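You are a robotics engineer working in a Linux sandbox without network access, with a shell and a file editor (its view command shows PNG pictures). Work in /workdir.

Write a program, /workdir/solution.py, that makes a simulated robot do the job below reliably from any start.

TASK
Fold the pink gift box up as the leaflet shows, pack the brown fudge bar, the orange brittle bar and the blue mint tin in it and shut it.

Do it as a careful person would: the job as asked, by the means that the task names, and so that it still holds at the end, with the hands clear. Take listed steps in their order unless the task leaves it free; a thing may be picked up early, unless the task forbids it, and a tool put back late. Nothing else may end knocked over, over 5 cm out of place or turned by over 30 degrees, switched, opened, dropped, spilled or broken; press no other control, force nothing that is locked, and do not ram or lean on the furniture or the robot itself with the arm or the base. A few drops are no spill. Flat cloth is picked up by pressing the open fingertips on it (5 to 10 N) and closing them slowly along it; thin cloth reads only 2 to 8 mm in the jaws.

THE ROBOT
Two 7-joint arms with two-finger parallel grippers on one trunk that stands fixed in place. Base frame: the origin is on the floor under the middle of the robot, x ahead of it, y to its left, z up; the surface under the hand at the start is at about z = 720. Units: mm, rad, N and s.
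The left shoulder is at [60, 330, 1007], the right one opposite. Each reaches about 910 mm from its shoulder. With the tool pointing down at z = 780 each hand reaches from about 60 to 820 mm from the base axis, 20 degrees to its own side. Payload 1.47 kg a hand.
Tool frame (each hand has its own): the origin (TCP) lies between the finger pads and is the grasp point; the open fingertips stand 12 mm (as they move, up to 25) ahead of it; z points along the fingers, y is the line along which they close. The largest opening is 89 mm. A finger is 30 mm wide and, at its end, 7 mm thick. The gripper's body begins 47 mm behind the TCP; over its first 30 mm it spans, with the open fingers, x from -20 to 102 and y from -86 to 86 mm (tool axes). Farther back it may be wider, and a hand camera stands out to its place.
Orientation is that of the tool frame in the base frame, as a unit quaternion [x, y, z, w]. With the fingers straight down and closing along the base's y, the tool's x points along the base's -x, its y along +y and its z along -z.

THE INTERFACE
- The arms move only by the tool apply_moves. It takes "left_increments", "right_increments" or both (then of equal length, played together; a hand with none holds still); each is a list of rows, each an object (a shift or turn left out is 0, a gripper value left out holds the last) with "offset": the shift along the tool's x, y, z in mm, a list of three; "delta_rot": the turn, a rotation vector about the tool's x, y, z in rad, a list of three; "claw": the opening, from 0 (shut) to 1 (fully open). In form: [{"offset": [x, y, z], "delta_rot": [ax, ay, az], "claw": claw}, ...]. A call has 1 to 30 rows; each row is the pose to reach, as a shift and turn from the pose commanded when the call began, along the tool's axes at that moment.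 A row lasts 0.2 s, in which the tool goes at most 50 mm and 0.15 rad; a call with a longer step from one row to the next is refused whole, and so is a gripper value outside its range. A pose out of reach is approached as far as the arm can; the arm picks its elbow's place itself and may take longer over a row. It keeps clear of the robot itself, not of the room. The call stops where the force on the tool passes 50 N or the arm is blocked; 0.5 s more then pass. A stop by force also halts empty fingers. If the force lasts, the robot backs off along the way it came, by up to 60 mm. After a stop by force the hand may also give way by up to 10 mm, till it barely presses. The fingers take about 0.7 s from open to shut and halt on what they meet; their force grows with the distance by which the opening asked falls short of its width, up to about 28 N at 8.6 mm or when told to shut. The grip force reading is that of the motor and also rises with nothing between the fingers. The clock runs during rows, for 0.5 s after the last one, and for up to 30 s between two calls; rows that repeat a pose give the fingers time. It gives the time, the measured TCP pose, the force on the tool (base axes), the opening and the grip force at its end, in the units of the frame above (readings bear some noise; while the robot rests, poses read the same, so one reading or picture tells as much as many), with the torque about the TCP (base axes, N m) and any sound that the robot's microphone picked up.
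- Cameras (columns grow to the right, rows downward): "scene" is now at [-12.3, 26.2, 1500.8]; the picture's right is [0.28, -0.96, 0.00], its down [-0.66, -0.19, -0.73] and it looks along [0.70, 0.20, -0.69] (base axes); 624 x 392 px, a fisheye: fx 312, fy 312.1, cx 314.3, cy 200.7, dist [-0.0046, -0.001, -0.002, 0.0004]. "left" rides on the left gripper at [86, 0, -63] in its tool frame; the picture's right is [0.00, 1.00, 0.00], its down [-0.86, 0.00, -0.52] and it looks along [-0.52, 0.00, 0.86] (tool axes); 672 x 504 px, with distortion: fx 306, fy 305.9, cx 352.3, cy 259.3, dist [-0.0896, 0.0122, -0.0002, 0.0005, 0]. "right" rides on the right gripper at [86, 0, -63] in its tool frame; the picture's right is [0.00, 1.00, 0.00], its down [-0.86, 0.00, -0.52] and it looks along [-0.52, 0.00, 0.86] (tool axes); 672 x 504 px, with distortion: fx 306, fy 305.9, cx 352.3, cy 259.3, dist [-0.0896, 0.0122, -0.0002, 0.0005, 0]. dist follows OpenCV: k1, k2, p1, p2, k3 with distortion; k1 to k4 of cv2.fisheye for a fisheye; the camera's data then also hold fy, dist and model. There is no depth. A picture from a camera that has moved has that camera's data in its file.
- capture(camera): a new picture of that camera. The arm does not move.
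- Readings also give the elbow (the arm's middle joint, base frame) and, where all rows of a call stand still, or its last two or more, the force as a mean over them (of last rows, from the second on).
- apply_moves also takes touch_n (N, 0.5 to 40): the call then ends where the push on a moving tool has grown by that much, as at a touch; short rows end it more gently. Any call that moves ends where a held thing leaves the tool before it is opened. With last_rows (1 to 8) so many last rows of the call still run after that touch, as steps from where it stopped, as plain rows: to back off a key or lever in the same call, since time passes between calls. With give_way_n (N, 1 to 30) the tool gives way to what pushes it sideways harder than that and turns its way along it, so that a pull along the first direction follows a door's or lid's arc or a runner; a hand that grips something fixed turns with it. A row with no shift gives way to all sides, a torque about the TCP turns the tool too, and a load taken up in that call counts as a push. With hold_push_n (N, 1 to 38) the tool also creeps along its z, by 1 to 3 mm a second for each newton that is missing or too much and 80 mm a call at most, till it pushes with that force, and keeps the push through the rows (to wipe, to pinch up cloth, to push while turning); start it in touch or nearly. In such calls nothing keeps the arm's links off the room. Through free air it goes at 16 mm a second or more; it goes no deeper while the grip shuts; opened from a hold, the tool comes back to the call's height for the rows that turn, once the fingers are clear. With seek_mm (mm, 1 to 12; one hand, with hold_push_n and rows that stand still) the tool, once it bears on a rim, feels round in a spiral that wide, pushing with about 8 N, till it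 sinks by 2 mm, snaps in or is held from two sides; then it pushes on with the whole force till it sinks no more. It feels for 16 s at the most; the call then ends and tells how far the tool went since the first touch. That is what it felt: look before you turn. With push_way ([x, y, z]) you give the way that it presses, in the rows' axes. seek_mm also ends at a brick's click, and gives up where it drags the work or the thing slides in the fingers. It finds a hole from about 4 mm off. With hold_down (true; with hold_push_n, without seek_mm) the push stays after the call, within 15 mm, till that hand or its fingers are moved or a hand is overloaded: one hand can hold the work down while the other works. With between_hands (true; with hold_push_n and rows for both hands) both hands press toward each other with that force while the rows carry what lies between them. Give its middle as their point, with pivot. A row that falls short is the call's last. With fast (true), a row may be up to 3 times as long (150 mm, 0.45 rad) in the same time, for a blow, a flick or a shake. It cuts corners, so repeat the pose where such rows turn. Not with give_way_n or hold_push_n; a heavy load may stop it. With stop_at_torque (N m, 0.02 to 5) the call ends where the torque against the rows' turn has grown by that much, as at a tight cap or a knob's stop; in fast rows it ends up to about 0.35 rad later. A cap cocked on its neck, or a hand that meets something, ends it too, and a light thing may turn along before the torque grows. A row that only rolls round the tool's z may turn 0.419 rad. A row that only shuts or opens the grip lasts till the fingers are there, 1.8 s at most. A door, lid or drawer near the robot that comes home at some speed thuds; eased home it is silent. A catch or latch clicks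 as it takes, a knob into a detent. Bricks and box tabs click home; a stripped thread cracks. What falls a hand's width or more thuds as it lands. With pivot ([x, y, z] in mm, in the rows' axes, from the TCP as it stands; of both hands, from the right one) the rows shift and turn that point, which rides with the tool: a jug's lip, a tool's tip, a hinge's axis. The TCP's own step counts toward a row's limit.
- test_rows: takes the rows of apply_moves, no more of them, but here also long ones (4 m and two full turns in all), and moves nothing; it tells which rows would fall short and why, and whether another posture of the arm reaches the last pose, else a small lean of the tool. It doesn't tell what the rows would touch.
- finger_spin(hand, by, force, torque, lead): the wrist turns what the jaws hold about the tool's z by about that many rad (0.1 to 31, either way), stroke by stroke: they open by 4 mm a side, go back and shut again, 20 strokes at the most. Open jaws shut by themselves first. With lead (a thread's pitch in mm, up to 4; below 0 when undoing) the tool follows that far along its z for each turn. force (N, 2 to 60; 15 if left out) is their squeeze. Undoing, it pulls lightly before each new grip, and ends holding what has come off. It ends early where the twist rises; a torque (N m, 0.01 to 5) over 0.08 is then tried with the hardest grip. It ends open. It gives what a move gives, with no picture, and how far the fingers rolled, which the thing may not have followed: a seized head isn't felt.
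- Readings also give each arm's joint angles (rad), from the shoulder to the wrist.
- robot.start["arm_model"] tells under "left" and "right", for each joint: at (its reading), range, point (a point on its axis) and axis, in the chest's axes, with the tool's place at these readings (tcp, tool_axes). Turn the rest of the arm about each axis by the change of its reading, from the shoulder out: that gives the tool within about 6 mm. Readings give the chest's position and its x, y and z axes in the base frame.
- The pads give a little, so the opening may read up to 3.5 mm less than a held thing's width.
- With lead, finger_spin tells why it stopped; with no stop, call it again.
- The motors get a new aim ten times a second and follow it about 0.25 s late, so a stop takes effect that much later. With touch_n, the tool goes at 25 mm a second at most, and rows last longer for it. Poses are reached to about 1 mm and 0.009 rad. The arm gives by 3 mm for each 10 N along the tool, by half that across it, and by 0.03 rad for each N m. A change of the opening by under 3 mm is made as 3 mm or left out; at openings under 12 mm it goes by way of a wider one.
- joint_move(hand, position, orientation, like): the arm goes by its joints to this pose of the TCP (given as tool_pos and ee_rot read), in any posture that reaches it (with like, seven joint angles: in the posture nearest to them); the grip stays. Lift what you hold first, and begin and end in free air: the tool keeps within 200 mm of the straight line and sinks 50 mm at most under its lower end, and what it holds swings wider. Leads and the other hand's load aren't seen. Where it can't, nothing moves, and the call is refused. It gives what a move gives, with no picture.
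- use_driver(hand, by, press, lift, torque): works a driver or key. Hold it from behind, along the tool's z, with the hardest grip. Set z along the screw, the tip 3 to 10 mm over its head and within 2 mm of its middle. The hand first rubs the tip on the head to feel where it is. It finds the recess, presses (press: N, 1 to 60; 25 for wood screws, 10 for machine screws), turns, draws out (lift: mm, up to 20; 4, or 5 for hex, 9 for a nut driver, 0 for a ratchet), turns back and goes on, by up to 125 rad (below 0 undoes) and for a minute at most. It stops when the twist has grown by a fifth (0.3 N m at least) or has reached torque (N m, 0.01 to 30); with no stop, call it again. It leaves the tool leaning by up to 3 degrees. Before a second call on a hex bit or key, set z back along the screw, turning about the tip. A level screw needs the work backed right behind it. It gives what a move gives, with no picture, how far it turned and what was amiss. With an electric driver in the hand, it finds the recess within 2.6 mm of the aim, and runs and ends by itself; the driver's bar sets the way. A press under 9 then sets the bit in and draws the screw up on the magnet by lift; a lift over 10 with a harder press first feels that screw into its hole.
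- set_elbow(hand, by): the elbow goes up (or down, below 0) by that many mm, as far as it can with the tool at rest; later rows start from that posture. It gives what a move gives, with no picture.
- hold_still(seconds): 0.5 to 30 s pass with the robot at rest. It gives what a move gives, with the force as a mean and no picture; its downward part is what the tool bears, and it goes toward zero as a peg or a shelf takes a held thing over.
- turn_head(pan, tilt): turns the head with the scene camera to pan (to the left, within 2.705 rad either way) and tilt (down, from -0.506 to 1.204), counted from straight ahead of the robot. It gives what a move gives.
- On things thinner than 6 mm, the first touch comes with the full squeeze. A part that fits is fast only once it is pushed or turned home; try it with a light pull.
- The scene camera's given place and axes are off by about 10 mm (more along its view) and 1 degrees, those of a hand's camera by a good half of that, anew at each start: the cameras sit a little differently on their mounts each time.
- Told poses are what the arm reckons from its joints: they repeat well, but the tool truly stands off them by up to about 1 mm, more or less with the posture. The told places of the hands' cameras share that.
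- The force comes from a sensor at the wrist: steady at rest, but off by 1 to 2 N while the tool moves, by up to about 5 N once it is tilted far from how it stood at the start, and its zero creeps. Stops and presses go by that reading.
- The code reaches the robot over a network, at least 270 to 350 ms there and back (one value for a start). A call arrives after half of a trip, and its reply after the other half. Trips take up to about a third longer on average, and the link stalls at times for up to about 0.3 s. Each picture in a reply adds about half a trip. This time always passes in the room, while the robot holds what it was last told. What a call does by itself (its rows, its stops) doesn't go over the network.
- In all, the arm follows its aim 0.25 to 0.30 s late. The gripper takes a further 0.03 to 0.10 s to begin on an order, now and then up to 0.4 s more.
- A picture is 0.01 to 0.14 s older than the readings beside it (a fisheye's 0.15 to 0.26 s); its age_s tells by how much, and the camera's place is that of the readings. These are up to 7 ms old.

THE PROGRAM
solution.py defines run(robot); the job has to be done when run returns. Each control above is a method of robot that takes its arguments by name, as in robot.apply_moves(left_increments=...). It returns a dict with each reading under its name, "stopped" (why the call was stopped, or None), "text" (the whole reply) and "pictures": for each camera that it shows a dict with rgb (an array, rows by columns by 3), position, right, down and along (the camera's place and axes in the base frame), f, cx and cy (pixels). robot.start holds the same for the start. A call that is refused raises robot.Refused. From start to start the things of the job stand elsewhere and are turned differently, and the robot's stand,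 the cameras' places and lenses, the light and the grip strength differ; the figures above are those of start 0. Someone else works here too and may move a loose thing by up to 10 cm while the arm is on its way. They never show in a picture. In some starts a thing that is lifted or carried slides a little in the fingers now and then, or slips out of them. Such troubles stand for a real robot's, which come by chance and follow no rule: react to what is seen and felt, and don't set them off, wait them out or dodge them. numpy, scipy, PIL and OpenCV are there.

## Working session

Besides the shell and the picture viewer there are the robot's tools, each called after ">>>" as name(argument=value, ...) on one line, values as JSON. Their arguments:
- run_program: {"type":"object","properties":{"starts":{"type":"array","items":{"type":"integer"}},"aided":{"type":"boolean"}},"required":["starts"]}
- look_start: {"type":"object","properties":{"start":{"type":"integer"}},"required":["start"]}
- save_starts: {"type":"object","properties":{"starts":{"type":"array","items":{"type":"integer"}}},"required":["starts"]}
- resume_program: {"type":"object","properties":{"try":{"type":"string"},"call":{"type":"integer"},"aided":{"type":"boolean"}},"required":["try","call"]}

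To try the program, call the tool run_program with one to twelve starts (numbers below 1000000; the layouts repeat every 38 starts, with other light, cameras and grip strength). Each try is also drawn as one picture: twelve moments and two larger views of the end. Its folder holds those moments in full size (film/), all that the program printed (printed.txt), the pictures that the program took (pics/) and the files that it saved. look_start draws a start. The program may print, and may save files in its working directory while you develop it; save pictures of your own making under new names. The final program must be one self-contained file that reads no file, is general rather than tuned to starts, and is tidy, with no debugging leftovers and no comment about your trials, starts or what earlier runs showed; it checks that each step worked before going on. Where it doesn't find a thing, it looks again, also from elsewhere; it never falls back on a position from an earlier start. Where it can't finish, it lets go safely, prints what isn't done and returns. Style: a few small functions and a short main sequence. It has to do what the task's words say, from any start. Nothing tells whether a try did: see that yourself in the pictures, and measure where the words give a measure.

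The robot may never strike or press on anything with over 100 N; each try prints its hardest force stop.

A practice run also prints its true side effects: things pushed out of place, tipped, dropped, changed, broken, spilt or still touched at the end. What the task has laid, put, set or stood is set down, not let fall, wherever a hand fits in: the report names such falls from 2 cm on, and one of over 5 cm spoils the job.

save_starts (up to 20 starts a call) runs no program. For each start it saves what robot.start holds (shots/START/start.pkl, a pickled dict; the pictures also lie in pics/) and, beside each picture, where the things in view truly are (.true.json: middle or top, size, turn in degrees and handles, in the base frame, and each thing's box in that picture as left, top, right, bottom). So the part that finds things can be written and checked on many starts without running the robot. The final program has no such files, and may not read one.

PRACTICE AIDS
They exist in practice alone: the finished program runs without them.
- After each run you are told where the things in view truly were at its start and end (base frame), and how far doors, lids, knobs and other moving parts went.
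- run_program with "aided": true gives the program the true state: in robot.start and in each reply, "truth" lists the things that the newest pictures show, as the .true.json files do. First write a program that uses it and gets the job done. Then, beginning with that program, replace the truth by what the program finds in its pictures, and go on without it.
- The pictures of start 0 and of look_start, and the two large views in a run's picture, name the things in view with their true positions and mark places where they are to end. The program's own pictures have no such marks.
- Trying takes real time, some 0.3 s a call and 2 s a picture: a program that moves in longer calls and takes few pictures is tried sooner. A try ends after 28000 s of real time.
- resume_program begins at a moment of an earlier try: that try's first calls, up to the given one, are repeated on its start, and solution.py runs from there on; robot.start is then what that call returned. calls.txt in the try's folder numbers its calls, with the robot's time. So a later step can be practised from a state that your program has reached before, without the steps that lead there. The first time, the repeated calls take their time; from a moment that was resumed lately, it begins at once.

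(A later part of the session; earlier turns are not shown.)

```bash
cd /workdir && cat dev/base.py
```

```text
import numpy as np, cv2
from scipy.spatial.transform import Rotation as Rot
np.set_printoptions(precision=1,suppress=True,linewidth=200)
def unit(v):
    v=np.asarray(v,float); return v/np.linalg.norm(v)
def frame(z,x):
    z=unit(z); x=np.asarray(x,float); x=unit(x-z*(x@z)); return np.c_[x,np.cross(z,x),z]
def rz(a): return Rot.from_euler('z',a,degrees=True).as_matrix()
def rx(a): return Rot.from_euler('x',a,degrees=True).as_matrix()
def ry(a): return Rot.from_euler('y',a,degrees=True).as_matrix()
def down(cam,lean=0,toward=0):
    "camera side points to azimuth cam; the hand's top leans by lean toward azimuth toward"
    R=rz(cam)@np.diag([1.,-1,-1])
    return rz(toward)@ry(lean)@rz(-toward)@R
class Bot:
    def __init__(s,robot):
        s.r=robot; s.last=robot.start
        s.cmd={}
        for h in ('left','right'): s.sync(h)
    def pose(s,h):
        return np.array(s.last[h+'_tool_pos'],float),Rot.from_quat(s.last[h+'_ee_rot']).as_matrix()
    def sync(s,h): s.cmd[h]=s.pose(h)
    def note(s):
        t=[l for l in s.last['text'].split('\n') if l.split(':')[0] not in s.last and 'allow a turn' not in l]
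        st=s.last['stopped']
        if st and 'as much as was asked' in st: st=None
        t+=[l for l in s.last['text'].split('\n') if 'short' in l or 'sound' in l or 'click' in l]
        if st or t: print('   !',st,t)
    def path(s,h,pts,step=40,astep=0.13,**kw):
        way=[]; p0,R0=s.cmd[h]
        for pt in pts:
            p,R=np.array(pt[0],float),pt[1]; c=pt[2] if len(pt)>2 else None
            rv=Rot.from_matrix(R0.T@R).as_rotvec()
            n=int(max(1,np.ceil(np.linalg.norm(p-p0)/step),np.ceil(np.linalg.norm(rv)/astep)))
            way+=[(p0+(p-p0)*i/n,R0@Rot.from_rotvec(rv*i/n).as_matrix(),c) for i in range(1,n+1)]
            p0,R0=p,R
        for k in range(0,len(way),30):
            p0,R0=s.cmd[h]
            rows=[dict(offset=(R0.T@(q-p0)).tolist(),delta_rot=Rot.from_matrix(R0.T@Q).as_rotvec().tolist(),**({} if c is None else dict(claw=c))) for q,Q,c in way[k:k+30]]
            s.last=s.r.apply_moves(**{h+'_increments':rows},**kw)
            s.cmd[h]=way[k:k+30][-1][:2]
            s.note()
            if s.last['stopped'] or 'short by' in s.last['text'] or 'hold_push_n' in kw: s.sync(h); break
        return s.last
    def go(s,h,p,R=None,claw=None,**kw):
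        return s.path(h,[(p,s.cmd[h][1] if R is None else R,claw)],**kw)
    def jump(s,h,p,R,like=None):
        kw={} if like is None else dict(like=list(like))
        s.last=s.r.joint_move(hand=h,position=list(map(float,p)),orientation=Rot.from_matrix(R).as_quat().tolist(),**kw); s.note(); s.cmd[h]=(np.array(p,float),R)
    def truth(s,cam='scene'):
        r=s.r.capture(camera=cam)
        T={t['name'].replace('pink gift box ',''):t for t in r['truth']}
        b=T.get('pink gift box',{})
        print('  T',*['%.0f'%v for v in b.get('centre',[])],b.get('yaw'),' '.join(''.join(w[0] if i<len(n.split())-1 else w for i,w in enumerate(n.split()))+'=%.0f'%t['now'] for n,t in sorted(T.items()) if abs(t.get('now',0))>0.5 and not any(k in n for k in HIDE)))
        return T
HIDE=()
def tiplen(w): return np.sqrt(55**2-(w/2-8.9)**2)-29.9
HOME={'left':[0.45,0.0,0.0,2.0,0.0,1.15,0.5],'right':[0.45,0.0,0.0,2.0,0.0,1.15,0.5]}
def home(b):
    b.jump('left',(450,170,980),down(0),HOME['left']); print(b.last['left_joint angles'],b.last['left_elbow'])
    b.jump('right',(450,-190,980),down(0),HOME['right']); print(b.last['right_joint angles'],b.last['right_elbow'])
class Box:
    def __init__(s,c,yaw): s.c=np.array([c[0],c[1],720.]); s.yaw=yaw; s.R=rz(yaw)
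    def p(s,*a): return s.c+s.R@np.array(a,float).ravel()
    def inv(s,p): return s.R.T@(np.array(p)-s.c)
    def tool(s,tip,R,at=(0,0),w=0):
        "pose with the tip point (at: tool x,y) on tip; both in box axes"
        R=s.R@R
        return s.p(tip)-R@np.array([at[0],at[1],tiplen(w)]),R
def show(b,B,h,at=(0,0),w=0,tag=''):
    p,R=b.pose(h)
    print(tag,h[0],B.inv(p+R@np.array([at[0],at[1],tiplen(w)])),'F',B.R.T@b.last[h+'_ft_force'],'q',np.round(b.last[h+'_joint angles'],1)) if 0 else print(tag,h[0],B.inv(p+R@np.array([at[0],at[1],tiplen(w)])),'F',B.R.T@b.last[h+'_ft_force'],end='')
def turn(b,h,p,az0,az1,claw=None,R1=None):
    "vertical tool from azimuth az0 to az1 (unwrapped) while going to p"
    p0=b.cmd[h][0]; n=int(abs(az1-az0)//45)+1
    b.path(h,[(p0+(np.array(p)-p0)*i/n,down(az0+(az1-az0)*i/n),claw) for i in range(1,n+1)])
def boxof(T): return Box(T['pink gift box']['centre'],T['pink gift box']['yaw'])
Z=np.array([0,0,1.])
def wrap(a): return (a+180)%360-180
def pdir(R,d): return list(map(float,R.T@np.array(d,float)))
def azim(b,h):
    R=b.cmd[h][1]; a=np.degrees(np.arctan2(R[1,0],R[0,0]))
    m=-35 if h=='left' else 35
    return m+wrap(a-m)
def travel(b,h,p,R,claw=None,high=800):
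    "up, across (turning the safe way round), down"
    p=np.array(p,float); p0,R0=b.cmd[h]; m=-35 if h=='left' else 35
    a0=azim(b,h); a1=m+wrap(np.degrees(np.arctan2(R[1,0],R[0,0]))-m)
    u=np.r_[p0[:2],max(p0[2],high)]; v=np.r_[p[:2],max(p[2],high)]
    n=int(abs(a1-a0)//60)+1
    pts=[(u,R0)]+[(u+(v-u)*i/n,down(a0+(a1-a0)*i/n),claw) for i in range(1,n)]+[(v,R,claw),(p,R,claw)]
    b.path(h,pts,step=45,astep=0.14)
    if b.last['stopped']: raise Exception('travel stopped')
    b.sync(h)
def press(b,h,p,R,n,hold=False):
    travel(b,h,np.array(p)+(0,0,8),R,0)
    b.path(h,[(np.array(p)+(0,0,4),R),(np.array(p)+(0,0,-6),R)],touch_n=2,step=2)
    b.path(h,[b.cmd[h]]*3,hold_push_n=n,push_way=pdir(R,-Z),**(dict(hold_down=True) if hold else {}))
def bestaz(h,a,period=180):
    m=-35 if h=='left' else 35
    return m+(a-m+period/2)%period-period/2
W=Box((0,0),0)
def pick(b,h,c,yaw,w):
    R=down(bestaz(h,yaw))
    travel(b,h,(c[0],c[1],720+2.5+tiplen(w)),R,(w+24)/89,high=830)
    b.path(h,[b.cmd[h]+((w-2)/89,)]*3); print('grip',b.last[h+'_width'],b.last[h+'_finger_force'])
def put(b,h,c,yaw,w,z=720):
    R=down(bestaz(h,yaw))
    travel(b,h,(c[0],c[1],z+2.5+tiplen(w)+4),R,high=810); print('carry',b.last[h+'_width'],b.last[h+'_finger_force'])
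    b.go(h,b.cmd[h][0]-8*Z,touch_n=2,step=2)
    b.path(h,[b.cmd[h]+((w+14)/89,)]*3+[(b.cmd[h][0]+80*Z,R)])
def drag(b,h,B,goal):
    d=np.r_[np.array(goal)-B.c[:2],0]/0.72
    u=d/np.linalg.norm(d)
    p=B.p(0,50,3)-u*40
    R=down(bestaz(h,np.degrees(np.arctan2(d[1],d[0]))))
    press(b,h,p+tiplen(0)*Z,R,6)
    b.go(h,b.cmd[h][0]+d,hold_push_n=6,step=20)
    b.go(h,b.cmd[h][0]+60*Z)
def spin(b,h,B,ang,end):
    "end=-1 front, +1 lid"
    s=np.sign(ang)*end   # x side of the box that is pushed
    q=np.array([109*s,157.]) if end>0 else np.array([77*s,-125.])
    g=np.array([0,43.]); l=q[1]-g[1]
    c=g-np.array([0,105**2/l])
    R0=down(0)
    az=bestaz(h,B.yaw+ang/2)-B.yaw-ang/2
    f=np.r_[q+(15*s,0),0.8]; c=np.r_[c,0]
    travel(b,h,*B.tool(f+(12*s,0,0),down(az)),0)
    b.path(h,[B.tool(c+rz(a)@(f-c),down(az+a)) for a in np.linspace(0,ang,int(abs(ang)/4)+2)],step=8)
    p,R=B.tool(c+rz(ang)@(f+(6*s,0,0)-c),down(az+ang))
    b.path(h,[(p,R),(p+60*Z,R)])

def dirv(a): return np.array([np.cos(np.radians(a)),np.sin(np.radians(a)),0])
S=lambda a: np.sin(np.radians(a)); C=lambda a: np.cos(np.radians(a))
def tipof(b,B,h,at):
    p,Q=b.pose(h); return B.inv(p+Q@[at[0],at[1],tiplen(0)])
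def hold(b,h,B,xy,cam,lean,toward,n=33,bias=(0,0)):
    R=down(cam,lean,toward); d=R.T@-Z
    at=(15*np.sign(d[0])*(abs(d[0])>0.05),4*np.sign(d[1])*(abs(d[1])>0.05))
    press(b,h,*B.tool((xy[0],xy[1],3),R,at),n,hold=True)
    f=np.array(b.last[h+'_ft_force'])*(1,1,0)+B.R@np.r_[bias,0]; p,R=b.cmd[h]
    b.path(h,[(p+f/1.25,R)]*4,hold_push_n=n,push_way=pdir(R,-Z),hold_down=True); show(b,B,h,at,tag='hold')
def letgo(b,h,up=45): b.go(h,b.cmd[h][0]+up*Z); b.sync(h)
def away(b,h):
    p,R=b.cmd[h]; travel(b,h,(480,200 if h=='left' else -320,850),down(azim(b,h)),high=830)
def raise_(b,h,B,hinge,out,r,n=15,first=38,dbg=0,second=True):
    u=dirv(out); R=down(out); at=(-15,0); o=np.r_[hinge,0.]
    T=lambda rho,z: B.tool(o+u*rho+z*Z,R,at)
    travel(b,h,*T(r+9,8),0)
    b.path(h,[T(r+9,4),T(r+9,-5)],touch_n=2,step=2); z=tipof(b,B,h,at)[2]
    o=o+Z*(z-0.5)
    sh=unit((np.array([60,330 if h=='left' else -330,0])-T(r,0)[0])*(1,1,0)); dz=-0.25*n*max(0,-sh@B.R@u)
    b.path(h,[T(r+9,dz*min(1,i/5)) for i in range(10)],hold_push_n=n,push_way=[-1,0,0])
    q=tipof(b,B,h,at)-o; d=q@u-r; print('table',round(z,1),'edge at',round(d,1),end=''); show(b,B,h,at)
    o=o+u*d
    b.cmd[h]=T(r,q[2]-0.55*max(0,b.last[h+'_ft_force'][2])-0.5)
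    a0=np.degrees(np.arcsin(max(0,q[2])/r))
    b.path(h,[T(r*C(a),r*S(a)) for a in np.linspace(a0,first,12)],hold_push_n=n,push_way=[-1,0,0])
    if dbg: show(b,B,h,at); b.truth(h)
    q=tipof(b,B,h,at)-o
    b.path(h,[T(r+14,q[2]-6),T(r+14,3)],step=8); b.sync(h)
    if dbg: b.truth(h)
    if not second: return T,o,u
    e=4
    b.path(h,[T(r+1,1)]+[T(r*C(a)-e,1+r*(S(a)-S(14))) for a in np.arange(14,55,5)])
    if dbg: show(b,B,h,at); b.truth(h)
    return T,o,u
def fold(b,h,B,hinge,out,r,end,dbg=0,wait=0,**kw):
    T,o,u=raise_(b,h,B,hinge,out,r,dbg=dbg,**kw); at=(-15,0)
    q=0.75*r
    arc=lambda a: np.array([q*C(a)+1.5*S(a),2+q*S(a)-1.5*C(a)])
    b.path(h,[T(6,0.65*r)]+[T(*arc(a)) for a in np.linspace(90,end,7)],step=5); aim=arc(end)
    for i in range(3):
        t=tipof(b,B,h,at)-o; t=np.array([t@u,t[2]]); a=np.degrees(np.arctan2(t[1]-2,t[0])+np.arcsin(1.5/q)); print(' at',round(a),end=''); show(b,B,h,at)
        if a>end-3 or np.linalg.norm(b.last[h+'_ft_force'])>22: break
        aim=aim+arc(end)-t
        b.path(h,[T(*aim)]*2,step=3)
    if wait: b.r.hold_still(seconds=wait)
    if dbg: b.truth(h)
    b.path(h,[T(*arc(a)) for a in np.linspace(end,90,5)]+[T(14,q),T(14,60)],step=8); b.sync(h); b.truth(h)
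def ear(b,h,B,sx,sy,end,q=33,wait=0):
    R=down(180); o=np.array([81.5*sx,53.2*sy,6])
    def P(f,z=0):
        d=np.array([-sx*S(f),sy*C(f),0]); n=np.array([-sx*C(f),-sy*S(f),0])
        return B.tool(o+q*d-n*(1.5+15*abs(n[0])+4*abs(n[1]))+z*Z,R)
    travel(b,h,*P(-75,45),0)
    b.path(h,[P(f) for f in np.linspace(-75,end,17)]+[P(end)]*int(wait*5))
    b.path(h,[P(f) for f in np.linspace(end,60,6)]+[P(60,50)]); b.sync(h); b.truth(h)
def front1(b,B,dbg=1):
    h='left'
    T,o,u=raise_(b,h,B,(10,-99),270,40.5,n=13,first=52,dbg=0,second=False)
    L=lambda y,z,x=-30: B.tool((x,y,z),down(270),(-15,0))
    P=lambda a,r=78: L(-56.6-r*C(a),r*S(a)-9)
    b.path(h,[L(-153,3),L(-141,1),L(-137,1)]+[P(a) for a in (9,14,19,24,30,36,42,48,54,60)]+[L(-74,61),L(-57,61),L(-40,60)],step=6); show(b,B,h,(-15,0)); b.truth(h)
    for pts in ([(-20,54)],[(5,43)],[(2,28)],[(-3,20)],[(-8,15)]):
        b.path(h,[L(*p) for p in pts],step=5); show(b,B,h,(-15,0)); b.truth(h)
    b.path(h,[L(0,24),L(3,43),L(-25,62),L(-45,80),L(-45,100)],step=10); b.sync(h); b.truth(h)
def chain(y0,sg,links,angs,off=1.5):
    "point of a folded strip (y,z), off: toward the outer face"
    p=np.array([y0,1.5]); a=0
    for l,t in zip(links,angs): a+=t; p=p+l*np.array([sg*C(a),S(a)])
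    return p+off*np.array([sg*S(a),-C(a)])
def straddle(b,B,x=-40):
    h='left'
    def A(y,z,lean,w=None):
        if w is None: w=(y+58.5)/C(lean)
        return B.tool((x,y,z),down(180,lean,270),(0,w/2),w)+(w/89,)
    def rep(t):
        p,Q=b.pose(h); ww=b.last[h+'_width']; print(t,'A',B.inv(p+Q@[0,ww/2,tiplen(ww)]),'w',ww,b.last[h+'_finger_force'],'F',B.R.T@b.last[h+'_ft_force'],end=''); b.truth(h)
    travel(b,h,*A(-96,56,35,44),high=830)
    for pts in ([(-65,59,35,44),(-42,55,35,44),(-26,45,33,42)],[(-26,33,18),(-27.5,20,5),(-28,4,0)],[(-36,4,0),(-44,4,0),(-50,4,0)]):
        for k in range(3):
            b.path(h,[A(*p) for p in pts],step=5)
            if not b.last['stopped']: break
            pts=pts[-1:]
    b.path(h,[b.cmd[h]+(0,)]*4); rep(0); print(b.last['text'][-300:])
    b.path(h,[b.cmd[h]+(30/89,)]*4); letgo(b,h,70); rep('off')
def lidpath(b,B,angs,s=95,off=0,x=0):
    b.path('right',[B.tool((x,*chain(56.7,1,(39,s),a,off)),down(90),(-15,0)) for a in angs],step=7); show(b,B,'right',(-15,0)); b.truth('right')
def backup(b,B):
    h='right'; R=down(90); at=(-15,0)
    T=lambda y,z: B.tool((0,y,z),R,at)
    travel(b,h,*T(232,8),0)
    b.path(h,[T(208,5),T(208,4)],step=8)
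    b.path(h,[T(208,3),T(208,-5)],touch_n=2,step=2); z=tipof(b,B,h,at)[2]-0.5
    b.path(h,[T(208,z)]*10,hold_push_n=9,push_way=[-1,0,0]); show(b,B,h,at)
    y=tipof(b,B,h,at)[1]; b.cmd[h]=T(y,z-2)
    b.path(h,[T(y-110*(1-C(a)),z+110*S(a)) for a in np.linspace(0,22,12)],hold_push_n=9,push_way=[-1,0,0]); show(b,B,h,at); b.truth(h)
    b.path(h,[T(183,58),T(172,72)],step=6); show(b,B,h,at); b.truth(h)
    b.path(h,[T(195,55),T(214,34),T(214,5)],step=12); b.sync(h); b.truth(h)
    for pts in ([(203,3),(189,4)],[(182,25),(165,55)],[(135,85),(100,110)],[(60,122),(25,119)]):
        b.path(h,[T(*p) for p in pts],step=8); show(b,B,h,at); b.truth(h)
    b.r.hold_still(seconds=3)
    b.path(h,[T(60,122),T(110,115),T(175,110),T(200,130)],step=15); b.sync(h); b.truth(h)
def grab(b,h,c,R,w,ask):
    d=R.T@-Z; at=(15*np.sign(d[0])*(abs(d[0])>0.05),0)
    p=np.array([c[0],c[1],729.])-R[:,2]*(tiplen(w)-4.5); low=(p+R@[at[0],0,tiplen(w)])[2]
    p=p+Z*max(0,722.5-low)
    jtravel(b,h,p+40*Z,R,(w+24)/89,high=880); b.go(h,p,step=15)
    b.path(h,[b.cmd[h]+(ask/89,)]*3); print('grip',b.last[h+'_width'],b.last[h+'_finger_force'])
    return R.T@(np.array([c[0],c[1],720.])-b.pose(h)[0])
def place(b,h,B,xy,R,g,w):
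    R=B.R@R; p=B.p(xy[0],xy[1],3)-R@g
    jtravel(b,h,p+45*Z,R,high=900); b.go(h,p+5*Z,step=10); print('carry',b.last[h+'_width'],b.last[h+'_finger_force'])
    b.go(h,p-3*Z,touch_n=2,step=2); print(B.inv(b.pose(h)[0]+R@g))
    b.path(h,[b.cmd[h]+((w+6)/89,)]*4); letgo(b,h,60)
    T=b.truth(h); print({n:(B.inv(t['centre']),t['yaw']) for n,t in T.items() if 'bar' in n or 'tin' in n})
def fk(m,q):
    "tool place, tool axes, joint points and axes in the chest's axes"
    R=np.eye(3); t=np.zeros(3); P=[]; A=[]
    for p,a,d in zip(np.array(m['point']),np.array(m['axis']),np.array(q)-m['at']):
        P.append(R@p+t); A.append(R@a); Q=Rot.from_rotvec(a*d).as_matrix(); t=t+R@(p-Q@p); R=R@Q
    return R@m['tcp']+t,R@np.array(m['tool_axes']).T,np.array(P),np.array(A)
def ik(m,h,p,R,sw=0):
    s=1 if h=='right' else -1; d=p-R[:,2]*250-m['point'][0]; rad=np.arctan2(d[1],d[0])
    az=np.arctan2(R[1,0],R[0,0])-rad
    q=np.array([s*rad,0.4,sw,1.9,0,1.0,-s*((az+np.pi)%(2*np.pi)-np.pi)]); free=[0,1,3,4,5,6]
    for i in range(60):
        t,Q,P,A=fk(m,q); e=np.r_[(p-t)/300,Rot.from_matrix(R@Q.T).as_rotvec()]
        if np.linalg.norm(e)<2e-3: return q
        J=np.r_[np.cross(A,t-P).T/300,A.T][:,free]
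        q[free]+=np.clip(np.linalg.solve(J.T@J+1e-3*np.eye(6),J.T@e),-0.25,0.25)
    return None
MODEL={'left': {'at': [0.15656, 0.33022, 0.50964, 1.40412, -0.1604, 1.44793, -2.47837], 'range': [[-3.05433, 3.05433], [-2.02458, 2.05949], [-3.05433, 3.05433], [-0.05236, 3.15905], [-3.05433, 3.05433], [-1.65806, 3.10669], [-3.05433, 3.05433]], 'point': [[60.0, 330.0, 0.0], [60.0, 330.0, 0.0], [153.9, 315.2, 277.2], [192.7, 283.1, 262.3], [475.7, 78.0, 296.4], [475.7, 78.0, 296.4], [535.7, 31.3, 199.4]], 'axis': [[0.0, 0.0, -1.0], [0.1558, 0.9878, 0.0], [-0.3203, 0.0505, -0.946], [0.5919, 0.7904, -0.1582], [-0.7826, 0.6105, 0.1222], [0.6151, 0.7884, 0.0004], [-0.0006, 0.0, 1.0]], 'slides': [False, False, False, False, False, False, False], 'tcp': [535.8, 31.3, 49.6], 'tool_axes': [[-1.0, -0.0007, -0.0006], [-0.0007, 1.0, 0.0], [0.0006, 0.0, -1.0]]}, 'right': {'at': [-0.9526, -0.66043, 0.82449, 2.42863, 0.49655, 1.23726, 2.72167], 'range': [[-3.05433, 3.05433], [-2.02458, 2.05949], [-3.05433, 3.05433], [-0.05236, 3.15905], [-3.05433, 3.05433], [-1.65806, 3.10669], [-3.05433, 3.05433]], 'point': [[60.0, -330.0, 0.0], [60.0, -330.0, 0.0], [-44.2, -183.5, 231.4], [3.5, -184.1, 253.2], [334.6, -291.5, 206.4], [334.6, -291.5, 206.4], [404.2, -322.6, 109.6]], 'axis': [[0.0, 0.0, 1.0], [0.8149, 0.5796, 0.0], [-0.3556, 0.4999, 0.7897], [0.2171, 0.866, -0.4505], [0.8636, -0.3855, -0.325], [0.4077, 0.9131, 0.0001], [0.0024, -0.0009, -1.0]], 'slides': [False, False, False, False, False, False, False], 'tcp': [404.6, -322.7, -40.2], 'tool_axes': [[-1.0, 0.0, -0.0024], [0.0, 1.0, -0.0009], [0.0024, -0.0009, -1.0]]}}
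def jtravel(b,h,p,R,claw=None,high=800):
    p=np.array(p,float); p0,R0=b.cmd[h]
    if p0[2]<high: b.path(h,[(np.r_[p0[:2],high],R0,claw)],step=45)
    v=np.r_[p[:2],max(p[2],high)]
    q=ik(MODEL[h],h,v-b.last['chest position'],R)
    b.jump(h,v,R,q); print('jm',np.round(q,2).tolist(),b.last[h+'_joint angles'],b.last['clock'])
    if b.last['stopped']: raise Exception('jump stopped')
    b.sync(h); b.path(h,[(p,R,claw)],step=40); b.sync(h)
```

```bash
cd /workdir && cat dev/t_shut.py
```

```text
HIDE=('ear','side','front','inner','top')
def ridge(B,e,s=22,dz=0,b=90):
    y,z=chain(56.7,1,(39,s),(b,90-e),1.5)
    return B.tool((0,y,z+dz),down(90,e,90),(-15,0))
def shut(b,B):
    R=down(270,30,270); press(b,'left',*B.tool((0,-47,48.5),R,(-15,0)),12,hold=True); show(b,B,'left',(-15,0))
    h='right'; R=down(90,35,90); at=(-15,0)
    T=lambda y,z: B.tool((0,y,z),R,at)
    travel(b,h,*T(185,58),0,high=880)
    b.path(h,[T(110,56)],step=30); b.path(h,[T(52,56)],step=8)
    b.path(h,[ridge(B,35,dz=1.5)],step=4); show(b,B,h,at); b.truth(h)
    way=lambda: pdir(b.cmd[h][1],B.R@[0,-S(12),-C(12)])
    b.path(h,[b.cmd[h]]*8,hold_push_n=18,push_way=way(),hold_down=True); show(b,B,h,at); b.truth(h)
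    p,Q=b.cmd['left']; b.go('left',p+B.R@[0,-30,20],step=10); b.sync('left')
    def roll(e):
        p,Q=b.cmd[h]; c=p+Q@[7,0,tiplen(0)]; R=B.R@down(90,e,90)
        e0=np.degrees(np.arccos(-Q[2,2]))
        pts=[]
        for a in np.linspace(e0,e,int(abs(e-e0)/2.5)+2)[1:]:
            R=B.R@down(90,a,90); pts.append((c-R@[7,0,tiplen(0)],R))
        b.path(h,pts+pts[-1:],hold_push_n=18,push_way=way(),hold_down=True); show(b,B,h,at); b.truth(h)
    roll(23)
    H=chain(56.7,1,(39,103),(90,67),0)
    L=lambda y,z: B.tool((0,y,z),down(270,10,270),(-15,0))
    A=lambda el,a: L(H[0]-a*C(el)-1.5*S(el),H[1]-a*S(el)+1.5*C(el))
    b.path('left',[L(-85,90),A(10,24)],step=10); show(b,B,'left',at); b.truth('left')
    for pts in ([(25,24),(40,23),(55,22)],[(70,21),(82,20)]):
        b.path('left',[A(*p) for p in pts],step=4); show(b,B,'left',at); b.truth('left')
    roll(18); show(b,B,'left',at); roll(14); show(b,B,'left',at)
    p,Q=b.cmd['left']; b.go('left',p+B.R@[0,-25,10],step=6); b.go('left',p+B.R@[0,-70,40]); b.truth(h)
    roll(6); roll(-2)
    for dz in (7,4,4,6,10,20,40): letgo(b,h,dz); show(b,B,h,at); b.truth(h)
def run(robot):
    b=Bot(robot)
    B=boxof(b.truth('right'))
    h='right'; T=lambda y,z: B.tool((0,y,z),down(90),(15,0))
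    travel(b,h,*T(186,24),0,high=800)
    b.path(h,[T(198.6+24*C(a)-1.5*S(a),2+24*S(a)+1.5*C(a)) for a in (100,85,70,55,40,25,12)],step=5); show(b,B,h,(15,0)); b.truth(h)
    b.path(h,[T(198.6+24*C(a)-1.5*S(a),2+24*S(a)+1.5*C(a)) for a in (40,55,70,90)]+[T(190,60)],step=8); b.sync(h); b.truth(h)
    backup(b,B)
    letgo(b,'left',60); B=boxof(b.truth('left'))
    shut(b,B)
    robot.hold_still(seconds=10); b.truth('right')
Run 039: SHUT WORKS (dev/t1.py ridge/roll/tuck) with flap rest <=62 (82 fails). End state 87/94/85. Creases have +-10deg friction band. backup's last points hit flap with hand (keep lower).
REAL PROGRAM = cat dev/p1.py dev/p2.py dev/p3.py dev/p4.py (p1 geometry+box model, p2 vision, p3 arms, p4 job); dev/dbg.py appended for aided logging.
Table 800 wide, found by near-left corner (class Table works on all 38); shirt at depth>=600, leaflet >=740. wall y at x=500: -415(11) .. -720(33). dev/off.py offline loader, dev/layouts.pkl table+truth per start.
```

```bash
cd /workdir && ls runs runs/* | head -150; cat dev/t1.py; cat dev/off.py dev/tv1.py dev/tv2.py dev/mont.py dev/film.py
```

```text
runs:
003_start0
004_start2
005_start11
006_start11
007_start11
008_start11
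009_start11
010_start11
011_start11
012_start28
013_start1
014_start1
015_start1
016_start1
017_start1
018_start1
019_start1
020_start1
021_start1
022_start1
023_start1
024_start1
025_start1
026_start1
027_start1
028_start1
029_start1
030_start1
031_start1
032_start1
032_start3
032_start4
032_start5
032_start6
032_start7
033_start1
034_start1
035_start1
036_start1
037_start1
038_start1
039_start1

runs/003_start0:
calls.txt
film.png
pics
printed.txt
solution.py

runs/004_start2:
calls.txt
film.png
printed.txt
solution.py

runs/005_start11:
calls.txt
film.png
printed.txt
solution.py

runs/006_start11:
calls.txt
film.png
printed.txt
solution.py

runs/007_start11:
calls.txt
film.png
printed.txt
solution.py

runs/008_start11:
calls.txt
film.png
printed.txt
solution.py

runs/009_start11:
calls.txt
film.png
printed.txt
solution.py

runs/010_start11:
calls.txt
film.png
printed.txt
solution.py

runs/011_start11:
calls.txt
film.png
printed.txt
solution.py

runs/012_start28:
calls.txt
film.png
printed.txt
solution.py

runs/013_start1:
calls.txt
film.png
printed.txt
solution.py

runs/014_start1:
calls.txt
film.png
printed.txt
solution.py

runs/015_start1:
calls.txt
film.png
printed.txt
solution.py

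runs/016_start1:
calls.txt
film.png
printed.txt
solution.py

runs/017_start1:
calls.txt
film.png
printed.txt
solution.py

runs/018_start1:
calls.txt
film.png
printed.txt
solution.py

runs/019_start1:
calls.txt
film.png
printed.txt
solution.py

runs/020_start1:
calls.txt
film.png
HIDE=('ear','side','front','inner','top')
def ridge(B,e,s=22,dz=0,b=90):
    y,z=chain(56.7,1,(39,s),(b,90-e),1.5)
    return B.tool((0,y,z+dz),down(90,e,90),(-15,0))
def shut(b,B):
    R=down(270,30,270); press(b,'left',*B.tool((0,-47,48.5),R,(-15,0)),12,hold=True); show(b,B,'left',(-15,0))
    h='right'; R=down(90,35,90); at=(-15,0)
    T=lambda y,z: B.tool((0,y,z),R,at)
    travel(b,h,*T(185,58),0,high=880)
    b.path(h,[T(110,56)],step=30); b.path(h,[T(52,56)],step=8)
    b.path(h,[ridge(B,35,dz=1.5)],step=4); show(b,B,h,at); b.truth(h)
    way=lambda: pdir(b.cmd[h][1],B.R@[0,-S(12),-C(12)])
    b.path(h,[b.cmd[h]]*8,hold_push_n=18,push_way=way(),hold_down=True); show(b,B,h,at); b.truth(h)
    p,Q=b.cmd['left']; b.go('left',p+B.R@[0,-30,20],step=10); b.sync('left')
    def roll(e):
        p,Q=b.cmd[h]; c=p+Q@[7,0,tiplen(0)]; R=B.R@down(90,e,90)
        e0=np.degrees(np.arccos(-Q[2,2]))
        pts=[]
        for a in np.linspace(e0,e,int(abs(e-e0)/2.5)+2)[1:]:
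            R=B.R@down(90,a,90); pts.append((c-R@[7,0,tiplen(0)],R))
        b.path(h,pts+pts[-1:],hold_push_n=18,push_way=way(),hold_down=True); show(b,B,h,at); b.truth(h)
    roll(23)
    H=chain(56.7,1,(39,103),(90,67),0)
    L=lambda y,z: B.tool((0,y,z),down(270,10,270),(-15,0))
    A=lambda el,a: L(H[0]-a*C(el)-1.5*S(el),H[1]-a*S(el)+1.5*C(el))
    b.path('left',[L(-85,90),A(10,24)],step=10); show(b,B,'left',at); b.truth('left')
    for pts in ([(25,24),(40,23),(55,22)],[(70,21),(82,20)]):
        b.path('left',[A(*p) for p in pts],step=4); show(b,B,'left',at); b.truth('left')
    roll(18); show(b,B,'left',at); roll(14); show(b,B,'left',at)
    p,Q=b.cmd['left']; b.go('left',p+B.R@[0,-25,10],step=6); b.go('left',p+B.R@[0,-70,40]); b.truth(h)
    roll(6); roll(-2)
    for dz in (7,4,4,6,10,20,40): letgo(b,h,dz); show(b,B,h,at); b.truth(h)
def run(robot):
    b=Bot(robot)
    B=boxof(b.truth('right'))
    h='right'; T=lambda y,z: B.tool((0,y,z),down(90),(15,0))
    travel(b,h,*T(186,24),0,high=800)
    b.path(h,[T(198.6+24*C(a)-1.5*S(a),2+24*S(a)+1.5*C(a)) for a in (100,85,70,55,40,25,12)],step=5); show(b,B,h,(15,0)); b.truth(h)
    b.path(h,[T(198.6+24*C(a)-1.5*S(a),2+24*S(a)+1.5*C(a)) for a in (40,55,70,90)]+[T(190,60)],step=8); b.sync(h); b.truth(h)
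    backup(b,B)
    letgo(b,'left',60); B=boxof(b.truth('left'))
    shut(b,B)
    robot.hold_still(seconds=10); b.truth('right')
import pickle,json,time,sys
exec(open('/workdir/dev/p1.py').read()+open('/workdir/dev/p2.py').read())
np.set_printoptions(precision=1,suppress=True,linewidth=200)
def shot(s):
    st=pickle.load(open(f'/workdir/shots/{s}/start.pkl','rb')); T={}
    for c in ('scene','left','right'):
        for t in json.load(open(f'/workdir/shots/{s}/pics/000_{c}.true.json'))['things']: T[t['name']]=t
    return st,[View(c,st['pictures'][c],np.zeros(6)) for c in ('scene','left','right')],T
exec(open('/workdir/dev/off.py').read())
acc=0;n=0;res={};E=[]
for s in range(38):
    st,V,T=shot(s); t0=time.time()
    b=search_box(V[0],Box(500,0,0),range(0,360,4)); t1=time.time()
    b=fit_box(V,b,PANELS,reaches=(30,30,20,12,8,5,3,2,2),calibrate=True)
    t=T['pink gift box']; sup=[support([v],b,PANELS) for v in V]
    res[s]=np.r_[b.origin[:2]-t['centre'][:2],wrap(b.yaw-t['yaw'])]
    if 0: print(s,b.origin[:2]-t['centre'][:2],round(wrap(b.yaw-t['yaw']),1),np.array(sup).ravel().round(),'%.1f %.1f'%(t1-t0,time.time()-t1))
    for v in V[1:]:
        i,f,p,w,sz=pink_borders(v,b,PANELS); o,ok=border_offsets(v,p,w,np.maximum(4/sz,2))
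        E.append(np.c_[i,np.abs(f[:,0]),f[:,1],o*sz][ok&(sz<1.6)])
        x,y=np.meshgrid(np.arange(-135,135.1,.25),np.arange(-155,240,.25),indexing='ij'); P=b.to_base(np.dstack([x,y,x*0+3]))
        im=v.colours_at(P); wt=(im[...,0]>.6)*(np.linalg.norm(P-v.eye,axis=2)<470); wt=cv2.erode(np.float32(wt),np.ones((31,31))) if 0 else (blur(wt,6)>.8)*1.
        acc=acc+im*wt[...,None]; n=n+wt
acc=acc+acc[::-1]; n=n+n[::-1]; im=(acc/np.maximum(n,1)[...,None])[540:]; np.save('/tmp/avg.npy',im)
im=im+1.5*(im-blur(im,6)); im=np.uint8(np.clip((im-.6)*500,0,255))[:,:,::-1].copy()
for p in PANELS.values(): cv2.polylines(im,[np.int32((p['corners'][:,1::-1]+[155,0])*4*16)],True,(255,0,0),1,cv2.LINE_AA,4)
cv2.imwrite('/workdir/pics/m.png',im)

r=np.array(list(res.values())); print(r.mean(0),r.std(0),np.abs(r).max(0))
E=np.vstack(E)
for k,(nm,p) in enumerate(PANELS.items()):
    if 'far' in nm: continue
    for a,b_,nr in zip(p['corners'],np.roll(p['corners'],-1,0),p['normals']):
        ks=[k]+([list(PANELS).index(nm.replace('near','far'))] if 'near' in nm else [])
        m=np.isin(E[:,0],ks)&(np.abs((E[:,1:3]-a[:2])@nr[:2])<.05)
        if m.sum()>15: print(nm,a[:2],b_[:2],m.sum(),round(np.median(E[m,3]),2))
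exec(open('/workdir/dev/off.py').read())
acc=[];ims=[];out={}
for s in range(38):
    st,V,T=shot(s)
    b=search_box(V[0],Box(500,0,0),range(0,360,4))
    b=fit_box(V,b,PANELS,reaches=(30,30,20,12,8,5,3,2,2),calibrate=True); t0=time.time()
    tb=Table(V[0]); t1=time.time(); line='%d tab %.2f %s %d wall %.0f|'%(s,tb.score,tb.corner[:2].round(),tb.yaw,-tb.to_wall(np.array([500,0,720]))/cos(tb.yaw))
    g=grid((400,-400),500,2.,0)@turn(UP,tb.yaw).T+tb.corner; acc.append(V[0].colours_at(g))
    for n,k in zip(SWEETS,('brown fudge bar','orange brittle bar','blue mint tin')):
        sc,p=spot_sweet(V,n,tb); c=np.array(T[k]['centre']) if k in T else p*np.nan
        v=min(V[1:],key=lambda v:np.linalg.norm(v.project(c)-[350,200]) if k in T else 0); f,q,y=fit_sweet(v,n,p)
        line+=' %.2f %3.0f (%.2f %2.0f %3.0f)'%(sc,np.linalg.norm((p-c)[:2]),f,np.linalg.norm((q-c)[:2]),wrap(y-T[k]['yaw'],180) if 'bar' in k and k in T else 0)
    print(line); out[s]=(tb.__dict__,T)
print(t1-t0,time.time()-t1); pickle.dump(out,open('/workdir/dev/layouts.pkl','wb'))
im=np.hstack([np.median(acc,0)[::-1,::-1],np.percentile(acc,12,axis=0)[::-1,::-1]]); im=np.uint8(np.clip(im*190,0,255))[:,:,::-1].copy()
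for k in range(0,1001,50): im[k%501,::4]=(0,255,0); im[::4,k]=(0,255,0)
cv2.imwrite('/workdir/pics/m.png',im)
import sys,glob,cv2,numpy as np,os
# mont.py run cam [cols] [scale] [idx...]
run=sorted(glob.glob('/workdir/runs/%03d_*'%int(sys.argv[1])))[0]
cam=sys.argv[2]; cols=int(sys.argv[3]) if len(sys.argv)>3 else 3; sc=float(sys.argv[4]) if len(sys.argv)>4 else 0.75
f=[x for x in sorted(glob.glob(run+'/pics/*.png')) if not os.path.basename(x).startswith('000') and (cam=='all' or cam in x or (cam=='hand' and 'scene' not in x))]
if len(sys.argv)>5: f=[f[int(i)] for i in sys.argv[5:]]
ims=[]
for x in f:
    im=cv2.imread(x); im=cv2.resize(im,(int(672*sc),int(504*sc)),interpolation=cv2.INTER_AREA if sc<1 else cv2.INTER_CUBIC)
    cv2.putText(im,os.path.basename(x)[:-4],(4,16),0,0.5,(0,255,255),1); ims.append(im)
while len(ims)%cols: ims.append(ims[0]*0)
cv2.imwrite('/workdir/pics/m.png',np.vstack([np.hstack(ims[i:i+cols]) for i in range(0,len(ims),cols)])); print(len(f))
import cv2,glob,numpy as np,sys
run=sorted(glob.glob('/workdir/runs/%s*'%sys.argv[1]))[0]
f=sorted(glob.glob(run+'/film/*')); f=[f[int(i)] for i in sys.argv[2:]]
ims=[cv2.imread(x) for x in f]
for im,x in zip(ims,f): cv2.putText(im,x.split('/')[-1],(4,16),0,0.5,(0,255,255),1)
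if len(ims)%2: ims.append(ims[0]*0)
cv2.imwrite('/workdir/pics/m.png',np.vstack([np.hstack(ims[i:i+2]) for i in range(0,len(ims),2)]))
```

```bash
cd /workdir && for r in 028 030 031 034 035; do echo "=== $r"; f=$(ls -d runs/${r}_start*|head -1); awk '/^def run/,0' $f/solution.py; done
```

```text
=== 028
def run(robot):
    b=Bot(robot)
    B=boxof(b.truth())
    hold(b,'left',B,(35,-10),90,25,270,bias=(-5,0))
    fold(b,'right',B,(-81.5,15),180,39.5,156,wait=8)
    away(b,'right'); letgo(b,'left')
    B=boxof(b.truth())
    hold(b,'left',B,(-35,-10),90,25,270,bias=(5,0))
    travel(b,'right',B.p(136,200,110),B.R@down(0))
    fold(b,'right',B,(81.5,15),0,39.5,156,wait=16)
    away(b,'right'); letgo(b,'left')
    B=boxof(b.truth())
    hold(b,'left',B,(0,-85),90,20,270,15)
    ear(b,'right',B,1,1,150,wait=2)
    ear(b,'right',B,-1,1,160,wait=2)
    away(b,'right'); letgo(b,'left'); away(b,'left')
    B=boxof(b.truth())
    hold(b,'right',B,(0,110),270,20,90,15)
    ear(b,'left',B,1,-1,150)
    ear(b,'left',B,-1,-1,150)
    away(b,'left'); letgo(b,'right'); away(b,'right')
    B=boxof(b.truth())
    hold(b,'right',B,(45,25),0,15,60,bias=(0,-5))
    front1(b,B)
=== 030
def run(robot):
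    b=Bot(robot); h='left'
    B=boxof(b.truth(h))
    L=lambda y,z,x=-30: B.tool((x,y,z),down(270),(-15,0))
    b.path(h,[L(0,24),L(3,43),L(-25,62),L(-45,80),L(-45,100)],step=10); b.sync(h); T=b.truth(h)
    straddle(b,B)
    if b.truth('left')['front wall']['now']<80: return
    away(b,'left'); letgo(b,'right'); away(b,'right'); B=boxof(b.truth())
    hold(b,'left',B,(35,145),270,10,0,bias=(-5,0)); travel(b,'right',B.p(-135,290,110),B.R@down(180))
    fold(b,'right',B,(-77,158),180,32,160,wait=6,dbg=1)
    travel(b,'right',B.p(-135,290,110),B.R@down(180)); travel(b,'right',B.p(135,290,110),B.R@down(0)); letgo(b,'left')
    hold(b,'left',B,(-35,145),270,10,180,bias=(5,0))
    fold(b,'right',B,(77,158),0,32,160,wait=6)
    travel(b,'right',B.p(135,270,110),B.R@down(0)); letgo(b,'left')
    hold(b,'left',B,(0,112),270,0,270,bias=(0,5))
    fold(b,'right',B,(0,198.6),90,30.4,160,wait=6,dbg=1)
    letgo(b,'left'); B=boxof(b.truth('right'))
    hold(b,'left',B,(0,-18),270,25,270,n=25,bias=(0,3))
    backup(b,B)
    letgo(b,'left',60); away(b,'right'); away(b,'left'); T=b.truth(); B=boxof(T)
    g=grab(b,'left',(720,130),down(0),38,36); place(b,'left',B,(-47,7),down(270),g,38); away(b,'left')
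    g=grab(b,'right',(360,-276),down(5),38,36); place(b,'right',B,(47,7),down(270),g,38)
    g=grab(b,'right',(816,-320),down(0,20,180),52,49); place(b,'right',B,(0,3),down(180,20,0),g,52)
    B=boxof(b.truth('right')); away(b,'right')
    R=down(270,30,270); press(b,'left',*B.tool((0,-53,45),R,(-15,0)),10,hold=True); show(b,B,'left',(-15,0))
    travel(b,'right',*B.tool((0,175,85),down(90),(-15,0)),0,high=880)
    for angs in ([(45,10),(60,18),(75,24)],[(85,35),(87,45)],[(87,58),(87,70)],[(87,80)],[(90,86)],[(90,90)],[(90,93)]): lidpath(b,B,angs,s=92,off=1)
    letgo(b,'right',15); b.truth('right'); letgo(b,'right',100); b.truth('right'); letgo(b,'left'); away(b,'left'); away(b,'right'); b.truth()
=== 031
def run(robot):
    b=Bot(robot); h='left'
    B=boxof(b.truth(h))
    L=lambda y,z,x=-30: B.tool((x,y,z),down(270),(-15,0))
    b.path(h,[L(0,24),L(3,43),L(-25,62),L(-45,80),L(-45,100)],step=10); b.sync(h); T=b.truth(h)
    straddle(b,B)
    if b.truth('left')['front wall']['now']<80: return
    away(b,'left'); letgo(b,'right'); away(b,'right'); B=boxof(b.truth())
    hold(b,'left',B,(35,133),90,25,270,bias=(-5,0)); travel(b,'right',B.p(-135,300,110),B.R@down(180))
    fold(b,'right',B,(-77,158),180,32,160,wait=6,dbg=1)
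    travel(b,'right',B.p(-135,310,110),B.R@down(180)); travel(b,'right',B.p(135,310,110),B.R@down(0)); letgo(b,'left'); B=boxof(b.truth('left'))
    hold(b,'left',B,(-35,133),90,25,270,bias=(5,0))
    fold(b,'right',B,(77,158),0,32,160,wait=6)
    travel(b,'right',B.p(135,290,110),B.R@down(0)); letgo(b,'left'); B=boxof(b.truth('left'))
    hold(b,'left',B,(0,118),180,22,270,bias=(0,5)); travel(b,'right',B.p(0,290,110),B.R@down(90))
    fold(b,'right',B,(0,198.6),90,30.4,160,wait=6,dbg=1)
    letgo(b,'left'); B=boxof(b.truth('right'))
    hold(b,'left',B,(0,-18),270,25,270,n=25,bias=(0,3))
    backup(b,B)
    letgo(b,'left',60); away(b,'right'); away(b,'left'); T=b.truth(); B=boxof(T)
    g=grab(b,'left',(720,130),down(0),38,36); place(b,'left',B,(-47,7),down(270),g,38); away(b,'left')
    g=grab(b,'right',(360,-276),down(5),38,36); place(b,'right',B,(47,7),down(270),g,38)
    g=grab(b,'right',(816,-320),down(0,20,180),52,49); place(b,'right',B,(0,3),down(180,20,0),g,52)
    B=boxof(b.truth('right')); away(b,'right')
    R=down(270,30,270); press(b,'left',*B.tool((0,-53,45),R,(-15,0)),10,hold=True); show(b,B,'left',(-15,0))
    travel(b,'right',*B.tool((0,175,85),down(90),(-15,0)),0,high=880)
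    for angs in ([(45,10),(60,18),(75,24)],[(85,35),(87,45)],[(87,58),(87,70)],[(87,80)],[(90,86)],[(90,90)],[(90,93)]): lidpath(b,B,angs,s=92,off=1)
    letgo(b,'right',15); b.truth('right'); letgo(b,'right',100); b.truth('right'); letgo(b,'left'); away(b,'left'); away(b,'right'); b.truth()
=== 034
def run(robot):
    b=Bot(robot)
    B=boxof(b.truth('right'))
    backup(b,B)
    letgo(b,'left',60); away(b,'left'); away2(b); B=boxof(b.truth())
    g=grab(b,'left',(720,130),down(0),38,36); place(b,'left',B,(-38,7),down(270),g,38); away(b,'left')
    g=grab(b,'right',(360,-276),down(5),38,36); place(b,'right',B,(38,7),down(270),g,38); spread(b,'right',B)
    g=grab(b,'right',(816,-320),down(0,20,180),52,49); place(b,'right',B,(0,3),down(180,20,0),g,52)
    B=boxof(b.truth('right')); away2(b)
    shut(b,B)
=== 035
def run(robot):
    b=Bot(robot)
    B=boxof(b.truth('right'))
    backup(b,B)
    letgo(b,'left',60); B=boxof(b.truth('left'))
    shut(b,B)
```

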